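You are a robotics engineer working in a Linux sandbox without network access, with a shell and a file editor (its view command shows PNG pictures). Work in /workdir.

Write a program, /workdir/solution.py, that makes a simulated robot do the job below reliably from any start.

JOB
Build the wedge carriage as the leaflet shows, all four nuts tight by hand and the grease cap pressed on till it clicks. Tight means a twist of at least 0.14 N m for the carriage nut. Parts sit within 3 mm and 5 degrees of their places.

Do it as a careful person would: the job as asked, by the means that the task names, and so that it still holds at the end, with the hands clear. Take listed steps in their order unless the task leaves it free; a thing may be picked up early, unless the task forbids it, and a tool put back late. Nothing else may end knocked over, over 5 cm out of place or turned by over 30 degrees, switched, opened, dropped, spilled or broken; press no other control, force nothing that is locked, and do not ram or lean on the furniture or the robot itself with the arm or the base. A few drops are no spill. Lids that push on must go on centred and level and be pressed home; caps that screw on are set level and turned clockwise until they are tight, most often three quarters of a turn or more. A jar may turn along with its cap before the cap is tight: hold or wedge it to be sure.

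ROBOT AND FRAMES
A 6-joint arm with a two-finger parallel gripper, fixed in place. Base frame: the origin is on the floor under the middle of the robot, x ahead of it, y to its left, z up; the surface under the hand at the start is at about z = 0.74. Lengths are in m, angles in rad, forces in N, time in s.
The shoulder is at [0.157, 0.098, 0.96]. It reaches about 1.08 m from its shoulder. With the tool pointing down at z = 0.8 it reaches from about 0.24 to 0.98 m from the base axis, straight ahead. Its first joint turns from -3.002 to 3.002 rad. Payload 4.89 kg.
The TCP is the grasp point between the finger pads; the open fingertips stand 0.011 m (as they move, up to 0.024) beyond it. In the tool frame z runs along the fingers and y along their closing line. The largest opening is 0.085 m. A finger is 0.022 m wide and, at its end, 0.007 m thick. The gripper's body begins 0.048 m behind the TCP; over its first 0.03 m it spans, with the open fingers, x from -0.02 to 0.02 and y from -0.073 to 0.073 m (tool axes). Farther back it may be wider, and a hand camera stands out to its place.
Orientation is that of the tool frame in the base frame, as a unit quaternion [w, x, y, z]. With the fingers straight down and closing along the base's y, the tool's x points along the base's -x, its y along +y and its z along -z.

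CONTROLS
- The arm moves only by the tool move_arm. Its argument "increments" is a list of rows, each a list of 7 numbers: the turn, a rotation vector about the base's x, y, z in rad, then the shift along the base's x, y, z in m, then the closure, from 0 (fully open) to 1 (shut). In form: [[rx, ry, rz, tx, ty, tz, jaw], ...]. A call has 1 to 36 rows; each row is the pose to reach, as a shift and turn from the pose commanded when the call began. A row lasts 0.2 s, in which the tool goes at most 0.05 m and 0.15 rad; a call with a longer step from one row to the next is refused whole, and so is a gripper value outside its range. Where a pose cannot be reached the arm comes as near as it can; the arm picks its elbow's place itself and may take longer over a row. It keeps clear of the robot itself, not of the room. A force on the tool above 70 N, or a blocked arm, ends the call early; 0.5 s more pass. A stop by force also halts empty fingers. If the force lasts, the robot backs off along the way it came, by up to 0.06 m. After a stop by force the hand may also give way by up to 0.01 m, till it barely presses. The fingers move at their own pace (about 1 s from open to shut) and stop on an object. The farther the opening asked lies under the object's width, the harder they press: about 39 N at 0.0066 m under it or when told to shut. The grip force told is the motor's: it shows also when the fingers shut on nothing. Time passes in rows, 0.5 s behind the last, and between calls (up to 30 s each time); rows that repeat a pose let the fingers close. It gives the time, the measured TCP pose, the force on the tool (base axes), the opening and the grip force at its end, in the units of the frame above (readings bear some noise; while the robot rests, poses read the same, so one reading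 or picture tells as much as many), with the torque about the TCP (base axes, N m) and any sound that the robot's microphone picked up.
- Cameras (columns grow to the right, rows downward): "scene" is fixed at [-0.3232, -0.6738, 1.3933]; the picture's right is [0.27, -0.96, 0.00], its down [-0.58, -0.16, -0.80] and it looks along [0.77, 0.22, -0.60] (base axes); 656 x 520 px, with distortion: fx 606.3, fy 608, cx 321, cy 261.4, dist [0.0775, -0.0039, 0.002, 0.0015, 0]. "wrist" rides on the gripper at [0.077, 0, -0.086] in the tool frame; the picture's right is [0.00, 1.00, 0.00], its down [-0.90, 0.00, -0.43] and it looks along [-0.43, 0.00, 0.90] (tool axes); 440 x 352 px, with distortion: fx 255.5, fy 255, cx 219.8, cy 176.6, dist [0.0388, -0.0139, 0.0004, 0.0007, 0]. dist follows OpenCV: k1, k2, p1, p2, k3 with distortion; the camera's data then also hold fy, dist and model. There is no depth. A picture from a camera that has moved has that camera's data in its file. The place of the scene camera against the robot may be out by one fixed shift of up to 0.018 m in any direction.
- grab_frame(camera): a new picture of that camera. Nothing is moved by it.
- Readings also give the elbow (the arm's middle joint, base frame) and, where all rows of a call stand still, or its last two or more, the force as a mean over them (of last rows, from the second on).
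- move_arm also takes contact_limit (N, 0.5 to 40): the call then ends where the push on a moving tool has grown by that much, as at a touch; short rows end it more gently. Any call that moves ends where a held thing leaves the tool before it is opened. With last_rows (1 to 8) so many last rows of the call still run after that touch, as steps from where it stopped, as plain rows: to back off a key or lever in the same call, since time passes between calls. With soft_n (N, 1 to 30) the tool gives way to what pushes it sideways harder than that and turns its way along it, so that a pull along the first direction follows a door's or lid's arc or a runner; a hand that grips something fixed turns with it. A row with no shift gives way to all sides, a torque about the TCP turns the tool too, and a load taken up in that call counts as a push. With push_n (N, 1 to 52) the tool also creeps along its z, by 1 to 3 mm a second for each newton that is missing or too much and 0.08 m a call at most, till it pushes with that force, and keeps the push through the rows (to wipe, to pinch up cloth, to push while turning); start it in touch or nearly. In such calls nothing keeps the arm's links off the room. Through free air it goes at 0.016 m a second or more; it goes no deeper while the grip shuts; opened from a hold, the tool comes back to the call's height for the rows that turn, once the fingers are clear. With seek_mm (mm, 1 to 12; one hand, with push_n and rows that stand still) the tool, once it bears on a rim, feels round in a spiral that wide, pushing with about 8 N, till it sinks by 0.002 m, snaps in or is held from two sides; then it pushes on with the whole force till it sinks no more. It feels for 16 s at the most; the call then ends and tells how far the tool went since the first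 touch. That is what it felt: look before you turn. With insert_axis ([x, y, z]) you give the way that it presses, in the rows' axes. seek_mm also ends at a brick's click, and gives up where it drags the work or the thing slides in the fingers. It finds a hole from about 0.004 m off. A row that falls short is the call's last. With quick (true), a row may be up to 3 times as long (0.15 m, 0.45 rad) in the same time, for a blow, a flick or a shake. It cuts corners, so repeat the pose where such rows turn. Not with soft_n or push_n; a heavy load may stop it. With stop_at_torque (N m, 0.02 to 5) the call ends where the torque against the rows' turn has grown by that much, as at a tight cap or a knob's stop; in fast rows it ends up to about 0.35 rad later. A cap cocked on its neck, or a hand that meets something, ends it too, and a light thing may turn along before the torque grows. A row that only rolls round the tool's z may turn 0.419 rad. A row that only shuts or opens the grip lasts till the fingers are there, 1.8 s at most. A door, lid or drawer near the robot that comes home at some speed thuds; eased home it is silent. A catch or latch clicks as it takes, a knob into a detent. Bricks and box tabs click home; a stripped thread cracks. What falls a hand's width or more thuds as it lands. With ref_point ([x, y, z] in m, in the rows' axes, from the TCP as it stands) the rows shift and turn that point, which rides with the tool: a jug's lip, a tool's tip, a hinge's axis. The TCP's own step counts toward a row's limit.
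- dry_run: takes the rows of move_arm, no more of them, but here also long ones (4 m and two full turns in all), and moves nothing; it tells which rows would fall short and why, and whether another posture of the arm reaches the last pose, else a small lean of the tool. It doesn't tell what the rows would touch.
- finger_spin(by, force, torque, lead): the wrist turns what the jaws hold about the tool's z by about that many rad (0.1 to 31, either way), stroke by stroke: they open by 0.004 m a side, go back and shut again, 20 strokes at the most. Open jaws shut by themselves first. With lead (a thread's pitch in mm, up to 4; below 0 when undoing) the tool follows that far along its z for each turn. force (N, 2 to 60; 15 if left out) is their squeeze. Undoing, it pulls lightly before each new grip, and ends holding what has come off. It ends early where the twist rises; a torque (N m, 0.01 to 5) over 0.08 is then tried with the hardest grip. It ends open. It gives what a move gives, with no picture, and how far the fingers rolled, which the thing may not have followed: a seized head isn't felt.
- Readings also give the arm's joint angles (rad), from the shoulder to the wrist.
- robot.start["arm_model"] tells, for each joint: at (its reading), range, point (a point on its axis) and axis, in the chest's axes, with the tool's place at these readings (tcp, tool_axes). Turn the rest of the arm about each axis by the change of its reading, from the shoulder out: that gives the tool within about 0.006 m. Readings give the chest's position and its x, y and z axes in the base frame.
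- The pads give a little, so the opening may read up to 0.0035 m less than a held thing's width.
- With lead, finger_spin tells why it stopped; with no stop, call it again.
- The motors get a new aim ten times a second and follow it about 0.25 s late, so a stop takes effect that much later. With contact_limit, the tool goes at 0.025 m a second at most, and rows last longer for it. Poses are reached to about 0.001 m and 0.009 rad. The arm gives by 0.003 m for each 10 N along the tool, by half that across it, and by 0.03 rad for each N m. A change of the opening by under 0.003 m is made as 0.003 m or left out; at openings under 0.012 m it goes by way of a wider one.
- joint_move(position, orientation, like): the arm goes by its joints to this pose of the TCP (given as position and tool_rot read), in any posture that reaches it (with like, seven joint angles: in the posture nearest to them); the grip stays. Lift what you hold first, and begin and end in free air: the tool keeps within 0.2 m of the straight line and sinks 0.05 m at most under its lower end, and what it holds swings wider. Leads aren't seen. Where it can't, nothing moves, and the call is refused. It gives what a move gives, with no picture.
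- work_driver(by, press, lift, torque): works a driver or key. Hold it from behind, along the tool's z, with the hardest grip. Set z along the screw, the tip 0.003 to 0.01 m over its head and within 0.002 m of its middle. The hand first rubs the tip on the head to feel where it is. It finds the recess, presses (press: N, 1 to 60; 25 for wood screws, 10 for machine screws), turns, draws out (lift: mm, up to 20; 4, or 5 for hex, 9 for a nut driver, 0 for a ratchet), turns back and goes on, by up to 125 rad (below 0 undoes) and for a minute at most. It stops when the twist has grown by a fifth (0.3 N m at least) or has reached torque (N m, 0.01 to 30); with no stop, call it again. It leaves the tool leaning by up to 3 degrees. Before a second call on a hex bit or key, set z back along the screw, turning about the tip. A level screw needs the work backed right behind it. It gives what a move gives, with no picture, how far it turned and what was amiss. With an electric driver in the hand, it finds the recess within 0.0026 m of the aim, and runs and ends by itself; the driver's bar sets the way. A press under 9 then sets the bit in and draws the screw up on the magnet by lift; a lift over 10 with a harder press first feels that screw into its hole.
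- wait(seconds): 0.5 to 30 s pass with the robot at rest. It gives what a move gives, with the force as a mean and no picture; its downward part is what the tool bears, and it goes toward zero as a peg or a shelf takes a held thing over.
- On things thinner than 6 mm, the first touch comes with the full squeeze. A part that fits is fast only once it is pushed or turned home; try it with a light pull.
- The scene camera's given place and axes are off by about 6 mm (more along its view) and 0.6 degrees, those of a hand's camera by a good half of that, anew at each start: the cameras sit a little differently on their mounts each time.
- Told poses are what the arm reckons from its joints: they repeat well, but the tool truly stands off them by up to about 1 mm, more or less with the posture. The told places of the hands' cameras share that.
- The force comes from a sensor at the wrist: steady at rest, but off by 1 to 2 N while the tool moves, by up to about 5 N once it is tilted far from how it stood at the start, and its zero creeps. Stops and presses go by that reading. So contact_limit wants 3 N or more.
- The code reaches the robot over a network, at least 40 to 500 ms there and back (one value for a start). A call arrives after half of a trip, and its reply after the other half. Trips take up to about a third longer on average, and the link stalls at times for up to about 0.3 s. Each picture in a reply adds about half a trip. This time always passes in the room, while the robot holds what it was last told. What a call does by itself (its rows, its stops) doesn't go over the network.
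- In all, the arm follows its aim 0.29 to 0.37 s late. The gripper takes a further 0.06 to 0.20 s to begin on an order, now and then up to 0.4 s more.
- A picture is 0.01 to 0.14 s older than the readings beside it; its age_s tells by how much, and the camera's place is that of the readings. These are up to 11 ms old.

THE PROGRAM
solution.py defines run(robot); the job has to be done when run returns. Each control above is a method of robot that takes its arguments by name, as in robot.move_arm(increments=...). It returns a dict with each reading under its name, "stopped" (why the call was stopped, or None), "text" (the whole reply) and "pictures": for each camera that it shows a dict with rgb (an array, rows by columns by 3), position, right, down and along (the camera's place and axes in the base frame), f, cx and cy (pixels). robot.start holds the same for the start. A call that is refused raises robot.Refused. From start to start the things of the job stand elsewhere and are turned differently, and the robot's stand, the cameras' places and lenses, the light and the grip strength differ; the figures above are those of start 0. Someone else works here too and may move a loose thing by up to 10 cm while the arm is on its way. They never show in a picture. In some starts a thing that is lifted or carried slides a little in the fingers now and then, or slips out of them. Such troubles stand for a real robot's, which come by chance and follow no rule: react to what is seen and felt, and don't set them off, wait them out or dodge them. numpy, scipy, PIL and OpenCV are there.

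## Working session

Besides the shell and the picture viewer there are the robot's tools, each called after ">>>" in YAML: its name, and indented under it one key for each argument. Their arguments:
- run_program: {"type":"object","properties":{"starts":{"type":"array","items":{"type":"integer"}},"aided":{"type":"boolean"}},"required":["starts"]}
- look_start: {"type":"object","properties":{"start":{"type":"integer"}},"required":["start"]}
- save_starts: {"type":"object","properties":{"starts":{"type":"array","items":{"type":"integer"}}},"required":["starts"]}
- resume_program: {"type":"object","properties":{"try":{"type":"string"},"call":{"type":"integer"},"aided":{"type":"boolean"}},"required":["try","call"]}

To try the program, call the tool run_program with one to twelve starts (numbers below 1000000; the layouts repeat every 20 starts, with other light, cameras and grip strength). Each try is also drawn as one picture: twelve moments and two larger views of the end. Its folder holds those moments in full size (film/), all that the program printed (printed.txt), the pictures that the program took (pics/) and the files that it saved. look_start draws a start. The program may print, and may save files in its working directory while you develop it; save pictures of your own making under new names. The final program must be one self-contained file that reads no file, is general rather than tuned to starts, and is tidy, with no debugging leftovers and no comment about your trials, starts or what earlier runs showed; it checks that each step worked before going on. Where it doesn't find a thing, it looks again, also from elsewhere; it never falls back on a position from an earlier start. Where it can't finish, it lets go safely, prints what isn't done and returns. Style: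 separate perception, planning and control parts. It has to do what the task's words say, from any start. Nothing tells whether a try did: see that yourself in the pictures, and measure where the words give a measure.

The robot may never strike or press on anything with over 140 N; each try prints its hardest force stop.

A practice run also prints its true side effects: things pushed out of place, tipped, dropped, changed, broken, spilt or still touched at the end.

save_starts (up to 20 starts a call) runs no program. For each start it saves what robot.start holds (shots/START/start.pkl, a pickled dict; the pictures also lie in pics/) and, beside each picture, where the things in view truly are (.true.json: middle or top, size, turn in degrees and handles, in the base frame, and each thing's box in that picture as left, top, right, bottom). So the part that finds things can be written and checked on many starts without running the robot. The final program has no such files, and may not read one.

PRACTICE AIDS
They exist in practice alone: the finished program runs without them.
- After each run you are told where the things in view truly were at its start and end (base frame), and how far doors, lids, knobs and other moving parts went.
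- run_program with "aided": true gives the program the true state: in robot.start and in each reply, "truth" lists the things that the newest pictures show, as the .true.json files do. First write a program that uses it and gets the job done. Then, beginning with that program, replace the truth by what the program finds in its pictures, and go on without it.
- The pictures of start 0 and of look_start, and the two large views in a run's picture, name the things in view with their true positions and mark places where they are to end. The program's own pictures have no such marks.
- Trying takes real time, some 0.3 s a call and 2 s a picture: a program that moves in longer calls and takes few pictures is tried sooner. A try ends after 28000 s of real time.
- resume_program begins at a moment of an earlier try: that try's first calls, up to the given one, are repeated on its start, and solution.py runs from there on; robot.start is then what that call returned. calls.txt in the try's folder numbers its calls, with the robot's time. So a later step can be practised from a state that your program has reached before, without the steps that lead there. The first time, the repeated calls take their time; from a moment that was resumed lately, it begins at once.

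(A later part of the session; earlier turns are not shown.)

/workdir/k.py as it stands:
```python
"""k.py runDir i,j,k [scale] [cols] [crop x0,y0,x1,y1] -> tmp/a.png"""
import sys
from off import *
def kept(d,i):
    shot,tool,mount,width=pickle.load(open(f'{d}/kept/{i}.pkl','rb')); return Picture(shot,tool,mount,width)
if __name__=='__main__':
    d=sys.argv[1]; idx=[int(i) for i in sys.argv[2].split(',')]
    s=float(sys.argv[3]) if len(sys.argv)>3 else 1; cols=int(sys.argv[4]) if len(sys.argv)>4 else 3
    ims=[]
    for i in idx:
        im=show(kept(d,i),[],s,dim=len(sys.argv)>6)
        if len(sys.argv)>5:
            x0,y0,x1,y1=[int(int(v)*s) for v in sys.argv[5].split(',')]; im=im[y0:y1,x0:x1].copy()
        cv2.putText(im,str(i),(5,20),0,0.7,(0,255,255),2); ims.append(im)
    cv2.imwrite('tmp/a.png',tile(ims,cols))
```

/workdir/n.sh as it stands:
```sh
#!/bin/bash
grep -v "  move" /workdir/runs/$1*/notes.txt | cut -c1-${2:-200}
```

```bash
cd /workdir && ./n.sh 018 170
```

```text
[224s p0] SLOT 2 dowel pin real 59 cpu 0
[236s p3]   search dowel pin 0.06 0.87(0.1599,-0.7489,0.7540) L0.27(0.1696,-0.7519,0.7450) L0.25(0.1516,-0.7532,0.7450) L0.23(0.1611,-0.7605,0.7450)
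[247s p4]   picked dowel pin w 0.01 at [ 0.19 -0.29 23.4 ] fit [0.2 0.2 0.  0.  0.  0. ] 0.59 22 shift 0.6
[257s p5]    slide [ 0.4 -0.2 -0.   0.   0.   0. ] 1.0 shift 0.7
[257s p5]    plate [-0.04 -0.08 -1.73] 0.99 108
[259s p5]    entering [0. 0.] True 11.0 inside 9.399999999999999 [0.  0.6 1.1]
[277s p5]    sought 4.1 [  0.2  -0.2   4.1   8.7   4.3 -13.3]
[277s p5]    down 4.1 [ 1.4 -0.6  6.6]
[288s p5]    touch True 4.85 [0.4 0.  1.4]
[291s p5]    pressed -0.05 [-6.8  8.7 50.4]
[293s p5] SLOT 3 dowel pin real 125 cpu 1
[305s p8]   search dowel pin 0.06 0.89(0.4569,-0.2261,0.7540) L0.32(0.5002,-0.2755,0.7590) L0.27(0.4990,-0.2532,0.7590) L0.26(0.4758,-0.2761,0.7590)
[314s p8] SETBACK the fingers met something beside the dowel pin
[328s p11]   search dowel pin 0.06 0.92(0.4568,-0.2261,0.7540) L0.31(0.5000,-0.2516,0.7590) L0.30(0.5001,-0.2753,0.7590) L0.27(0.4682,-0.2761,0.7590)
[340s p12]   picked dowel pin w 0.01 at [-0.35  0.21 22.7 ] fit [-0.7 -0.   0.   0.   0.   0. ] 0.5 22 shift 1.1
[349s p13]    slide [1.  0.  0.1 0.  0.  0. ] 0.73 shift 1.8
[349s p13]    plate [ 0.16  0.25 -0.63] 0.92 100
[351s p13]    entering [0. 0.] True 10.8 inside 9.399999999999999 [ 0.  -0.4  0.6]
[354s p13]    sought 5.0 [-0.2 -0.6  5.   2.6 -1.4 -2.5]
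[354s p13]    down 5.0 [-0.6 -1.3  1. ]
[366s p13]    touch True 4.75 [ 0.2 -0.1  0.8]
[370s p13]    pressed 0.35 [-6.  12.5 49. ]
[371s p13] SLOT 4 brass shim real 183 cpu 3
[382s p16]   search brass shim 0.08 0.95(0.3206,-0.6954,0.7628) 0.35(0.3063,-0.7863,0.7628) 0.34(0.4119,-0.6804,0.7628) 0.34(0.3735,-0.6424,0.7628)
[390s p16] SETBACK the fingers met something beside the brass shim
[402s p19]   search brass shim 0.08 0.94(0.3207,-0.6950,0.7628) 0.33(0.3739,-0.6420,0.7628) 0.31(0.3062,-0.7864,0.7628) 0.31(0.2677,-0.7483,0.7628)
[414s p20]   picked brass shim w 0.026 at [-0.59  0.64 20.15] fit [-0.1 -0.2  0.3  0.1 -4.7 -0.9] 0.95 229 shift 0.4
[422s p21]    slide [ 0.   0.2 -0.4 -0.1  4.1  1. ] 0.96 shift 0.5
[422s p21]    plate [ 0.24 -0.36  1.  ] 1.0 55
[424s p21]    entering [0. 0.] False 38.8 inside 40.0 [-0.4 -0.8  0.1]
[424s p22]    slide [ 0.   0.2 -0.5 -0.4  3.4  0.5] 0.9 shift 0.6
[427s p22]    down 12.2 [-0.3  0.   0.5]
[439s p22]    touch True 0.04 [-0.1 -0.4  0.5]
[441s p22] SLOT 5 brass shim real 251 cpu 4
[453s p25]   search brass shim 0.08 0.95(0.3588,-0.7335,0.7628) 0.32(0.4120,-0.6805,0.7628) 0.22(0.3072,-0.7877,0.7628) 0.12(0.3112,-0.8303,0.7408)
[467s p26]   picked brass shim w 0.026 at [-0.05 -0.06 20.35] fit [ 0.1 -0.1 -0.2  0.1  3.2 -1.4] 0.92 226 shift 0.3
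[474s p27]    slide [-0.1  0.2  0.2 -0.2 -4.4  0.9] 0.99 shift 0.5
[474s p27]    plate [ 0.07 -0.38 -4.11] 0.88 60
[476s p27]    entering [0. 0.] False 39.5 inside 40.0 [-0.4  0.5  0.6]
[476s p28]    slide [-0.1  0.2  0.  -0.2 -1.6  0.8] 0.91 shift 0.5
[479s p28]    down 12.4 [-0.5  0.5  0.5]
[491s p28]    touch True 0.04 [-0.5  0.1  1.4]
[493s p28] SLOT 6 spacer bar real 293 cpu 5
[504s p31]   search spacer bar 0.08 0.94(0.6500,-0.3004,0.7490) 0.29(0.5980,-0.2462,0.7490) 0.29(0.7020,-0.3547,0.7490) 0.10(0.5844,-0.3807,0.7490)
[514s p31] SETBACK the fingers met something beside the spacer bar
[527s p34]   search spacer bar 0.08 0.97(0.5942,-0.2831,0.7490) 0.32(0.5423,-0.2285,0.7490) 0.25(0.6459,-0.3379,0.7490) 0.14(0.5817,-0.3785,0.7490)
[540s p35]   picked spacer bar w 0.026 at [-0.01  0.22 22.2 ] fit [-0.4  0.1 -0.  -0.2 -5.6 -0.2] 0.94 224 shift 0.9
[545s p36]    slide [-0.1  0.   0.   0.1  0.2 -0.5] 0.91 shift 0.1
[545s p36]    plate [ 0.52 -0.1   1.82] 1.0 59
[547s p36]    entering [0. 0.] False 37.2 inside 38.5 [-0.5 -0.2 -3.7]
[547s p37]    slide [-0.1  0.   0.1  0.1 -0.6 -0.6] 0.95 shift 0.1
[551s p37]    down -0.2 [-0.8  0.2 -1.8]
[561s p37]    touch True -0.25 [-0.4 -0.8  1. ]
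[562s p37] SLOT 7 spacer bar real 355 cpu 7
[575s p40]   search spacer bar 0.08 0.93(0.7931,-0.2917,0.7490) 0.30(0.7593,-0.2245,0.7490) 0.28(0.8270,-0.3588,0.7490) 0.09(0.7685,-0.2968,0.7490)
[586s p41]   picked spacer bar w 0.026 at [-0.44  0.11 22.  ] fit [-0.4  0.1  0.3 -0.2 -6.5 -4.4] 0.94 224 shift 0.8
[593s p42]    slide [-0.1  0.   0.1 -0.2 -1.3  1.5] 0.94 shift 0.3
[593s p42]    plate [ 0.09 -0.3  -2.26] 1.0 67
[595s p42]    entering [0. 0.] False 37.0 inside 38.5 [-0.1 -0.6 -4.2]
[595s p43]    slide [-0.1  0.   0.1 -0.2 -0.4  1.3] 0.94 shift 0.2
[599s p43]    down -0.3 [-0.2 -0.1 -3. ]
[609s p43]    touch True -0.25 [-0.1 -0.2  1.3]
[610s p43] SLOT 8 keeper bar real 407 cpu 8
[623s p46]   search keeper bar 0.08 0.97(0.6522,-0.1864,0.7450) 0.27(0.6178,-0.1094,0.7450) 0.23(0.6859,-0.2621,0.7450) 0.17(0.6271,-0.2512,0.7450)
[638s p47]   picked keeper bar w 0.042 at [-0.09 -0.36 19.1 ] fit [-0.4 -0.   0.3  0.4  4.8 -2.8] 0.92 255 shift 1.0
[648s p48]    slide [ 0.6  0.1  0.2 -0.9 -8.8 -1.8] 0.92 shift 1.1
[648s p48]    plate [0.19 0.1  2.  ] 0.9 58
[650s p48]    entering [0. 0.] False 19.0 inside 20.5 [-0.3 -0.4 -3.5]
[650s p49]    slide [ 0.5  0.1  0.3 -0.4 -8.9 -1.5] 0.93 shift 1.1
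[652s p49]    down -0.1 [-0.8  0.2  2. ]
[662s p49]    touch True -0.15 [-0.5  0.3  1.4]
[664s p49] SLOT 9 keeper bar real 456 cpu 9
[676s p52]   search keeper bar 0.08 0.97(0.7837,-0.0941,0.7450) 0.27(0.7322,-0.0248,0.7450) 0.21(0.8342,-0.1624,0.7450) 0.17(0.7940,-0.0255,0.7450)
[687s p53]   picked keeper bar w 0.042 at [-0.15  0.34 18.8 ] fit [-0.3  0.1  0.8 -0.5 -3.4 -2.2] 0.97 254 shift 0.7
[696s p54]    slide [ 0.  -0.1 -0.2 -1.1 -4.6  1.3] 0.95 shift 0.5
[696s p54]    plate [-0.32 -0.09 -0.09] 0.99 77
[698s p54]    entering [0. 0.] False 20.0 inside 20.5 [-0.9  0.1 -3.7]
[698s p55]    slide [ 0.  -0.1 -0.2 -1.  -4.4  1.6] 0.93 shift 0.5
[701s p55]    down 0.1 [-0.6  0.  -2.5]
[714s p55]    touch True -0.15 [-0.2  0.1  0.8]
[716s p55] SLOT 10 washer real 505 cpu 10
[727s p58]   search washer 0.06 0.91(0.2640,-0.5994,0.7640) 0.58(0.2251,-0.6408,0.7560) 0.51(0.2649,-0.6022,0.7560) 0.43(0.3049,-0.5602,0.7560)
[737s p59]   picked washer w 0.0248 at [-0.48  0.18 23.  ] fit [-0. -0.  0.  0.  0.  0.] 0.79 57 shift 0.1
[744s p60]    slide [-0.2  0.   0.2  0.   0.   0. ] 0.93 shift 0.1
[744s p60]    plate [0.07 0.17 0.57] 0.97 68
[746s p60]    entering [0. 0.] False 9.5 inside 10.500000000000005 [-0.6 -0.9  0.5]
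[748s p60]    down -0.2 [-0.4 -0.3  1. ]
[756s p60]    touch True -0.16 [-0.5  0.3  0.8]
[758s p60] SLOT 11 washer real 556 cpu 10
[769s p63]   search washer 0.06 0.91(0.3036,-0.5598,0.7640) 0.52(0.3050,-0.5618,0.7560) 0.30(0.2596,-0.6013,0.7560) 0.28(0.2677,-0.5971,0.7640)
[779s p64]   picked washer w 0.024 at [ 0.07 -0.04 22.4 ] fit [-0.5  0.   0.7  0.   0.   0. ] 0.84 57 shift 0.1
[786s p65]    slide [ 0. -0. -0.  0.  0.  0.] 0.79 shift 0.1
[786s p65]    plate [-0.1   0.15  2.21] 0.92 50
[788s p65]    entering [0. 0.] False 9.3 inside 10.500000000000005 [-0.3  0.2  0.5]
[789s p65]    down -0.1 [-1.   0.2  4.1]
[798s p65]    touch True -0.07 [-0.8  0.   0.9]
[799s p65] SLOT 12 washer real 618 cpu 11
[811s p68]   search washer 0.06 0.91(0.2242,-0.6392,0.7640) 0.56(0.1854,-0.6813,0.7560) 0.49(0.2252,-0.6409,0.7560) 0.24(0.2668,-0.5964,0.7560)
[821s p69]   picked washer w 0.0248 at [-0.   -0.04 22.2 ] fit [0.3 0.1 0.1 0.  0.  0. ] 0.95 58 shift 0.7
[827s p70]    slide [-0.3 -0.   0.2  0.   0.   0. ] 0.93 shift 0.2
[827s p70]    plate [ 0.18 -0.15  2.26] 0.99 67
[829s p70]    entering [0. 0.] False 9.4 inside 10.500000000000005 [-0.4  0.   0.4]
[831s p70]    down -0.1 [-0.5  0.1  0.9]
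[839s p70]    touch True -0.16 [-0.2  0.1  1. ]
[840s p70] SLOT 13 washer real 661 cpu 11
[852s p73]   search washer 0.06 0.90(0.1847,-0.6786,0.7640) 0.47(0.1852,-0.6816,0.7560) 0.25(0.2284,-0.6371,0.7560) 0.23(0.2204,-0.6404,0.7640)
[862s p74]   picked washer w 0.0248 at [ 0.21 -0.3  23.  ] fit [0.1 0.  0.1 0.  0.  0. ] 0.91 57 shift 0.3
[869s p75]    slide [-0.3 -0.1  0.3  0.   0.   0. ] 0.95 shift 0.2
[869s p75]    plate [-0.36 -0.1   0.44] 1.0 53
[871s p75]    entering [0. 0.] False 9.5 inside 10.500000000000005 [-0.9 -0.4  0.3]
[872s p75]    down -0.1 [-0.9  1.1  4.1]
[882s p75]    touch True -0.06 [-0.5 -0.1  0.8]
[883s p75] SLOT 14 nut real 721 cpu 11
[895s p78]   search nut 0.06 0.86(0.0652,-0.6453,0.7450) L0.16(0.0165,-0.6007,0.7485) L0.15(0.0152,-0.6190,0.7485) L0.13(0.0325,-0.5947,0.7485)
[906s p79]   picked nut w 0.0168 at [-0.2  -0.46 21.8 ] fit [ -0.6   0.1  -0.2  -0.    0.  -22.9] 0.85 65 shift 1.2
[914s p80]    slide [-0.4 -0.1  0.2  0.  -0.  10.3] 1.0 shift 0.5
[914s p80]    plate [-0.35 -0.49 -6.02] 0.89 64
[916s p80]    entering [0. 0.] True 8.8 inside 6.500000000000002 [-0.3 -0.4  0.5]
[982s p80]      spin None 18.326 w 0.0272 z 0.8215 
[1045s p80]      spin None 15.708 w 0.026 z 0.8185 
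[1070s p80]      spin the twist at the wrist rose to the torque asked for 2.234 w 0.026 z 0.8181 
[1079s p80]    touch True 0.65 [ 0.1 -0.3  0.6]
[1080s p80] SLOT 15 nut real 1306 cpu 12
[1092s p83]   search nut 0.06 0.93(0.1750,-0.5196,0.7450) L0.18(0.1651,-0.4700,0.7485) L0.16(0.1491,-0.4730,0.7485) L0.16(0.1237,-0.4926,0.7485)
[1104s p84]   picked nut w 0.0168 at [-0.2  -0.14 21.5 ] fit [ -0.3  -0.    0.1   0.   -0.  -22.5] 0.98 66 shift 0.4
[1111s p85]    slide [-0.3  0.   0.3 -0.   0.  16.6] 1.0 shift 0.1
[1111s p85]    plate [-0.08  0.18  0.97] 0.96 52
[1113s p85]    entering [0. 0.] True 9.0 inside 6.500000000000002 [-0.3  0.1  0.5]
[1178s p85]      spin None 18.326 w 0.0272 z 0.8219 
[1240s p85]      spin None 15.708 w 0.026 z 0.8188 
[1264s p85]      spin the twist at the wrist rose to the torque asked for 2.234 w 0.026 z 0.818 
[1274s p85]    touch True 0.95 [ 0.  -0.3  0.6]
[1275s p85] SLOT 16 nut real 1828 cpu 13
[1287s p88]   search nut 0.06 0.89(0.2389,-0.4487,0.7450) L0.19(0.2331,-0.3994,0.7485) L0.15(0.1901,-0.4274,0.7485) L0.12(0.1943,-0.3995,0.7485)
[1298s p89]   picked nut w 0.0168 at [-0.22 -0.09 21.6 ] fit [-0.9  0.2 -0.1  0.   0.   8.4] 0.89 65 shift 1.6
[1304s p90]    slide [ -0.3  -0.2   0.1   0.   -0.  -13.9] 1.0 shift 0.5
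[1304s p90]    plate [0.2  0.15 1.35] 0.98 66
[1306s p90]    entering [0. 0.] True 8.7 inside 6.500000000000002 [-0.7 -0.1  0.5]
[1372s p90]      spin None 18.85 w 0.0272 z 0.8209 
[1435s p90]      spin None 15.708 w 0.026 z 0.8184 
[1459s p90]      spin the twist at the wrist rose to the torque asked for 1.815 w 0.026 z 0.8186 
[1469s p90]    touch True 0.75 [-0.1 -0.4  0.3]
[1470s p90] SLOT 17 nut real 2452 cpu 14
[1482s p93]   search nut 0.06 0.88(0.2877,-0.4394,0.7450) L0.45(0.3378,-0.4162,0.7625) L0.21(0.2400,-0.3900,0.7485)
[1493s p94]   picked nut w 0.0172 at [ 0.07 -0.16 21.9 ] fit [ -0.6   0.2  -0.1   0.    0.  -22.8] 0.89 66 shift 1.1
[1499s p95]    slide [-0.5 -0.1  0.1  0.   0.   6.3] 0.98 shift 0.7
[1499s p95]    plate [-0.08  0.01 -1.19] 1.0 55
[1501s p95]    entering [0. 0.] True 8.7 inside 6.500000000000002 [-0.2 -0.5  0. ]
[1566s p95]      spin None 18.675 w 0.026 z 0.8223 
[1628s p95]      spin None 15.708 w 0.026 z 0.818 
[1652s p95]      spin the twist at the wrist rose to the torque asked for 2.234 w 0.026 z 0.8177 
[1662s p95]    touch True 0.75 [-0.4 -0.1  0.5]
[1662s p95] SLOT 18 flanged bush real 3012 cpu 15
[1674s p98]   search flanged bush 0.06 0.83(0.3521,-0.8244,0.7515)
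[1686s p99]   picked flanged bush w 0.0355 at [ 0.28 -0.19 24.2 ] fit [ 0.6  0.1 -1.3  0.   0.   0. ] 0.86 131 shift 0.6
[1695s p100]    slide [ 0.1 -0.1 -0.   0.   0.   0. ] 0.85 shift 0.3
[1695s p100]    plate [-0.06 -0.02 -1.6 ] 0.83 144
[1697s p100]    entering [0. 0.] True 13.5 inside 12.2 [ 0.2 -0.4 -0.6]
[1714s p100]    sought 5.2 [ 0.  -0.2  5.2  9.  -1.  36.9]
[1714s p100]    down 5.2 [0.6 0.2 0.3]
[1726s p100]    touch True 7.25 [-0.1  0.3  0.4]
[1731s p100]    pressed -0.67 [-5.4  7.5 47.5]
[1732s p100] SLOT 19 grease cap real 3217 cpu 16
[1743s p103]   search grease cap 0.06 0.98(0.2463,-0.7187,0.7605)
[1753s p104]   picked grease cap w 0.0128 at [-0.02 -0.07 21.8 ] fit [-0.6  0.   0.4  0.   0.   0. ] 0.9 40 shift 0.5
[1761s p105]    slide [ 0.2 -0.1  0.1  0.   0.   0. ] 0.82 shift 0.5
[1761s p105]    plate [ 0.26  0.21 -0.73] 1.0 75
[1763s p105]    entering [0. 0.] False 4.7 inside 5.6 [0.1 0.2 0.3]
[1764s p105]    down 1.6 [-0.2 -0.2  1. ]
[1774s p105]    touch True 1.85 [0.  0.1 1.1]
[1778s p105]    pressed -0.25 [-7.9 12.7 51.1]
```

View /workdir/runs/018_start200/film.png

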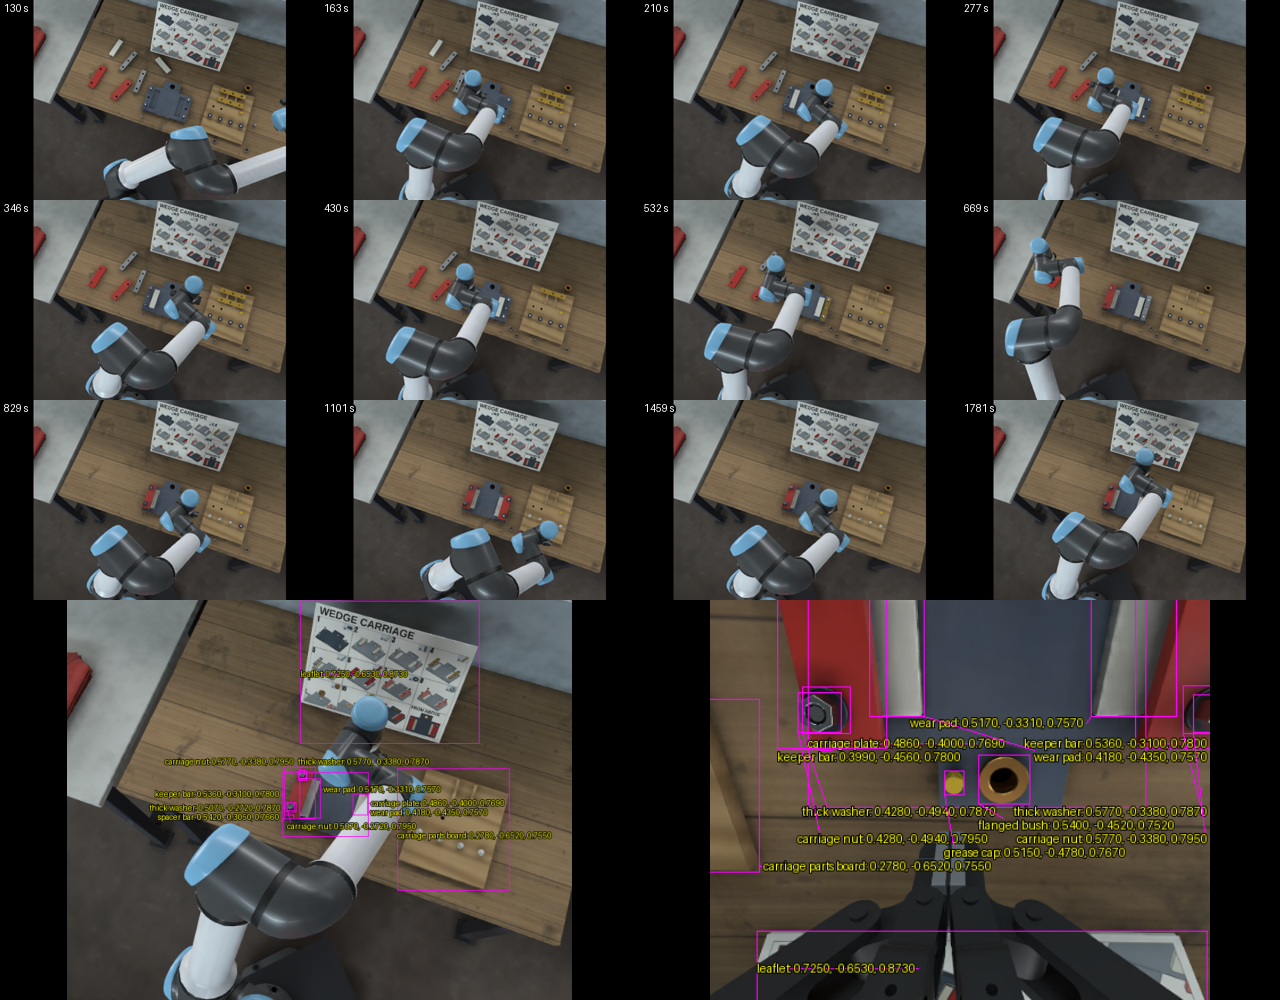

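```bash
cd /workdir && grep -B4 "SETBACK" runs/018_start200/notes.txt | cut -c1-250; grep -n "heard\|\['" runs/018_start200/notes.txt | cut -c1-400 | head -20; python k.py runs/018_start200 28,30,31,33 1 4
```

```text
[309s p8]      move 11 {} None F [-0.3 -0.4  0.1] w 0.0245 off [ -0.7  -0.5 -17.1  -7.4   3.1  -0.5] 
[310s p8]      move 1 {} None F [0.2 0.1 0.1] w 0.0245 off [ -0.8  -0.4 -17.1  -7.4   3.1  -0.5] 
[312s p8]      move 8 {'contact_limit': 6} None F [0.2 0.1 0.7] w 0.0245 off [ -0.6  -0.2 -17.5  -7.4   3.1  -0.5] 
[314s p8]      move 8 {'contact_limit': 6} stopped in row 8: the force on the tool changed by as much as was asked; the commanded pose now lies on the row's line, as far along as the tool got F [-0.3  0.5  1.3] w 0.0245 off [ -0.7  -0.  -13.2  -5.5  
[314s p8] SETBACK the fingers met something beside the dowel pin
--
[385s p16]      move 5 {} None F [ 0.  -0.9  0.8] w 0.0405 off [ -0.1   0.  -18.    5.5   2.3   0.9] 
[386s p16]      move 1 {} None F [-0.2 -0.5  0.3] w 0.0405 off [ -0.1   0.  -17.9   5.5   2.3   0.9] 
[389s p16]      move 9 {'contact_limit': 6} None F [-0.4 -0.4  1.1] w 0.0405 off [ -0.1  -0.2 -17.6   5.5   2.3   0.9] 
[390s p16]      move 4 {'contact_limit': 6} stopped in row 3: the force on the tool changed by as much as was asked; the commanded pose now lies on the row's line, as far along as the tool got F [-0.5  0.5  0.9] w 0.0405 off [-0.1 -0.2 -6.6  0.   0. 
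[390s p16] SETBACK the fingers met something beside the brass shim
--
[509s p31]      move 15 {} None F [-0.1 -0.3  0.4] w 0.0399 off [-0.1  0.   0.  -1.6 -3.7 -1.2] 
[510s p31]      move 1 {} None F [-0.4 -0.2  0.1] w 0.0399 off [-0.1  0.  -0.1 -1.6 -3.7  1.5] 
[513s p31]      move 10 {'contact_limit': 6} None F [ 0.3 -0.4  0.5] w 0.0399 off [-0.3  0.  -0.4 -0.8 -1.8  1.5] 
[514s p31]      move 6 {'contact_limit': 6} stopped in row 6: the force on the tool changed by as much as was asked; the commanded pose now lies on the row's line, as far along as the tool got F [-0.3  0.1  0.2] w 0.0399 off [ 0.1 -0.2  9.  -0.8 -1.8
[514s p31] SETBACK the fingers met something beside the spacer bar
19:[277s p5]      move 2 {'push_n': 12, 'seek_mm': 2} None F [ 1.4 -0.6  6.6] w 0.01 off [  0.2  -0.2  -6.9   8.7   4.3 -13.3] ['the tool went since the first touch: [0.0002, -0.0002, -0.0069]']
59:[354s p13]      move 2 {'push_n': 12, 'seek_mm': 2} stopped in row 2: it sank and bears again, or is held from two sides; the commanded pose is now the measured one F [-0.6 -1.3  1. ] w 0.01 off [-0.2 -0.6 -5.8  2.6 -1.4 -2.5] ['the tool went since the first touch: [0.0, -0.0001, -0.005]']
512:[1714s p100]      move 2 {'push_n': 12, 'seek_mm': 2} stopped in row 2: it sank and bears again, or is held from two sides; the commanded pose is now the measured one F [0.6 0.2 0.3] w 0.0348 off [ 0.  -0.2 -8.3  9.  -1.  36.9] ['the tool went since the first touch: [-0.0002, 0.0, -0.0084]']
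552:[1778s p105]      move 15 {'push_n': 50} None F [-7.9 12.7 51.1] w 0.0 off [-0.4  0.  -2.1 -3.3 -3.   2.1] ['heard: snap']
```

View /workdir/tmp/a.png

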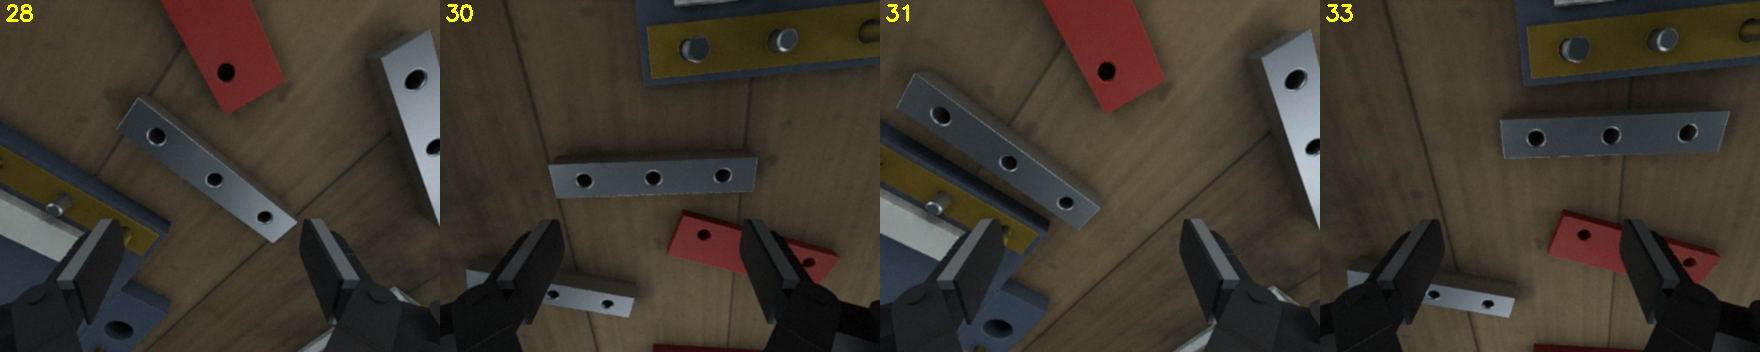

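```bash
cd /workdir && grep SLOT runs/016*/notes.txt runs/015*/notes.txt; sed -n '24,36p' runs/018_start200/notes.txt | cut -c1-200; ps aux --sort=-%cpu | head -8 | cut -c1-200
```

```text
runs/016_start200/notes.txt:[133s p46] SLOT 0 wear pad real 142 cpu 36
runs/016_start202/notes.txt:[130s p47] SLOT 0 wear pad real 139 cpu 37
runs/015_start200/notes.txt:[132s p46] SLOT 0 wear pad real 139 cpu 36
[284s p5]      move 16 {} None F [-0.2  0.1 -0.1] w 0.0 off [ -0.8   0.1 -10.3  -5.6   2.2  -0.5] 
[285s p5]      move 1 {} None F [-0.4  0.   0. ] w 0.0 off [ -0.8   0.1 -10.4  -5.6   2.2  -2.4] 
[288s p5]      move 7 {'contact_limit': 5} stopped in row 7: the force on the tool changed by as much as was asked; the commanded pose now lies on the row's line, as far along as the tool got F [0.4 0
[288s p5]    touch True 4.85 [0.4 0.  1.4]
[291s p5]      move 15 {'push_n': 50} None F [-6.8  8.7 50.4] w 0.0 off [-0.7 -0.2 -4.9 -6.7 -5.9 -0.5] 
[291s p5]    pressed -0.05 [-6.8  8.7 50.4]
[293s p5]      move 3 {} None F [-0.3 -0.1  0.1] w 0.0 off [ -1.6   0.2 -25.3  -5.6   2.2  -2.4] 
[293s p5] SLOT 3 dowel pin real 125 cpu 1
[298s p5]      move 15 {} None F [0.1 0.1 0. ] w 0.0852 off [ -0.9  -0.3 -25.4  -1.2  -2.6  -1.2] 
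[301s p6]      move 13 {} None F [-0.1  0.   0.7] w 0.0852 off [ -1.   -0.3 -17.   -8.2   0.1   2.3] 
[305s p7]      move 13 {} None F [-0.6 -0.3  0.4] w 0.0852 off [ -0.7  -0.6 -17.2  -0.7  10.    4.3] 
[305s p8]   search dowel pin 0.06 0.89(0.4569,-0.2261,0.7540) L0.32(0.5002,-0.2755,0.7590) L0.27(0.4990,-0.2532,0.7590) L0.26(0.4758,-0.2761,0.7590)
[309s p8]      move 11 {} None F [-0.3 -0.4  0.1] w 0.0245 off [ -0.7  -0.5 -17.1  -7.4   3.1  -0.5] 
USER       PID %CPU %MEM    VSZ   RSS TTY      STAT START   TIME COMMAND
root         1  0.2  0.3  65300 13304 ?        S<Ll 05:33   0:31 /process_api --firecracker-init --addr 0.0.0.0:2024 --max-ws-buffer-size 32768 --block-local-connections --log-vsock-port 5002 --contro
root      3330  0.1  0.0      0     0 ?        I    09:18   0:00 [kdamond.0]
root      3341  0.0  0.0      0     0 ?        I    09:23   0:00 [kworker/1:1-virtio_vsock]
root       328  0.0  0.0      0     0 ?        I    05:33   0:01 [kworker/0:2-virtio_vsock]
root      2832  0.0  0.0      0     0 ?        I    07:44   0:00 [kworker/1:0-cgroup_pidlist_destroy]
root        41  0.0  0.0      0     0 ?        S    05:33   0:00 [kcompactd0]
```

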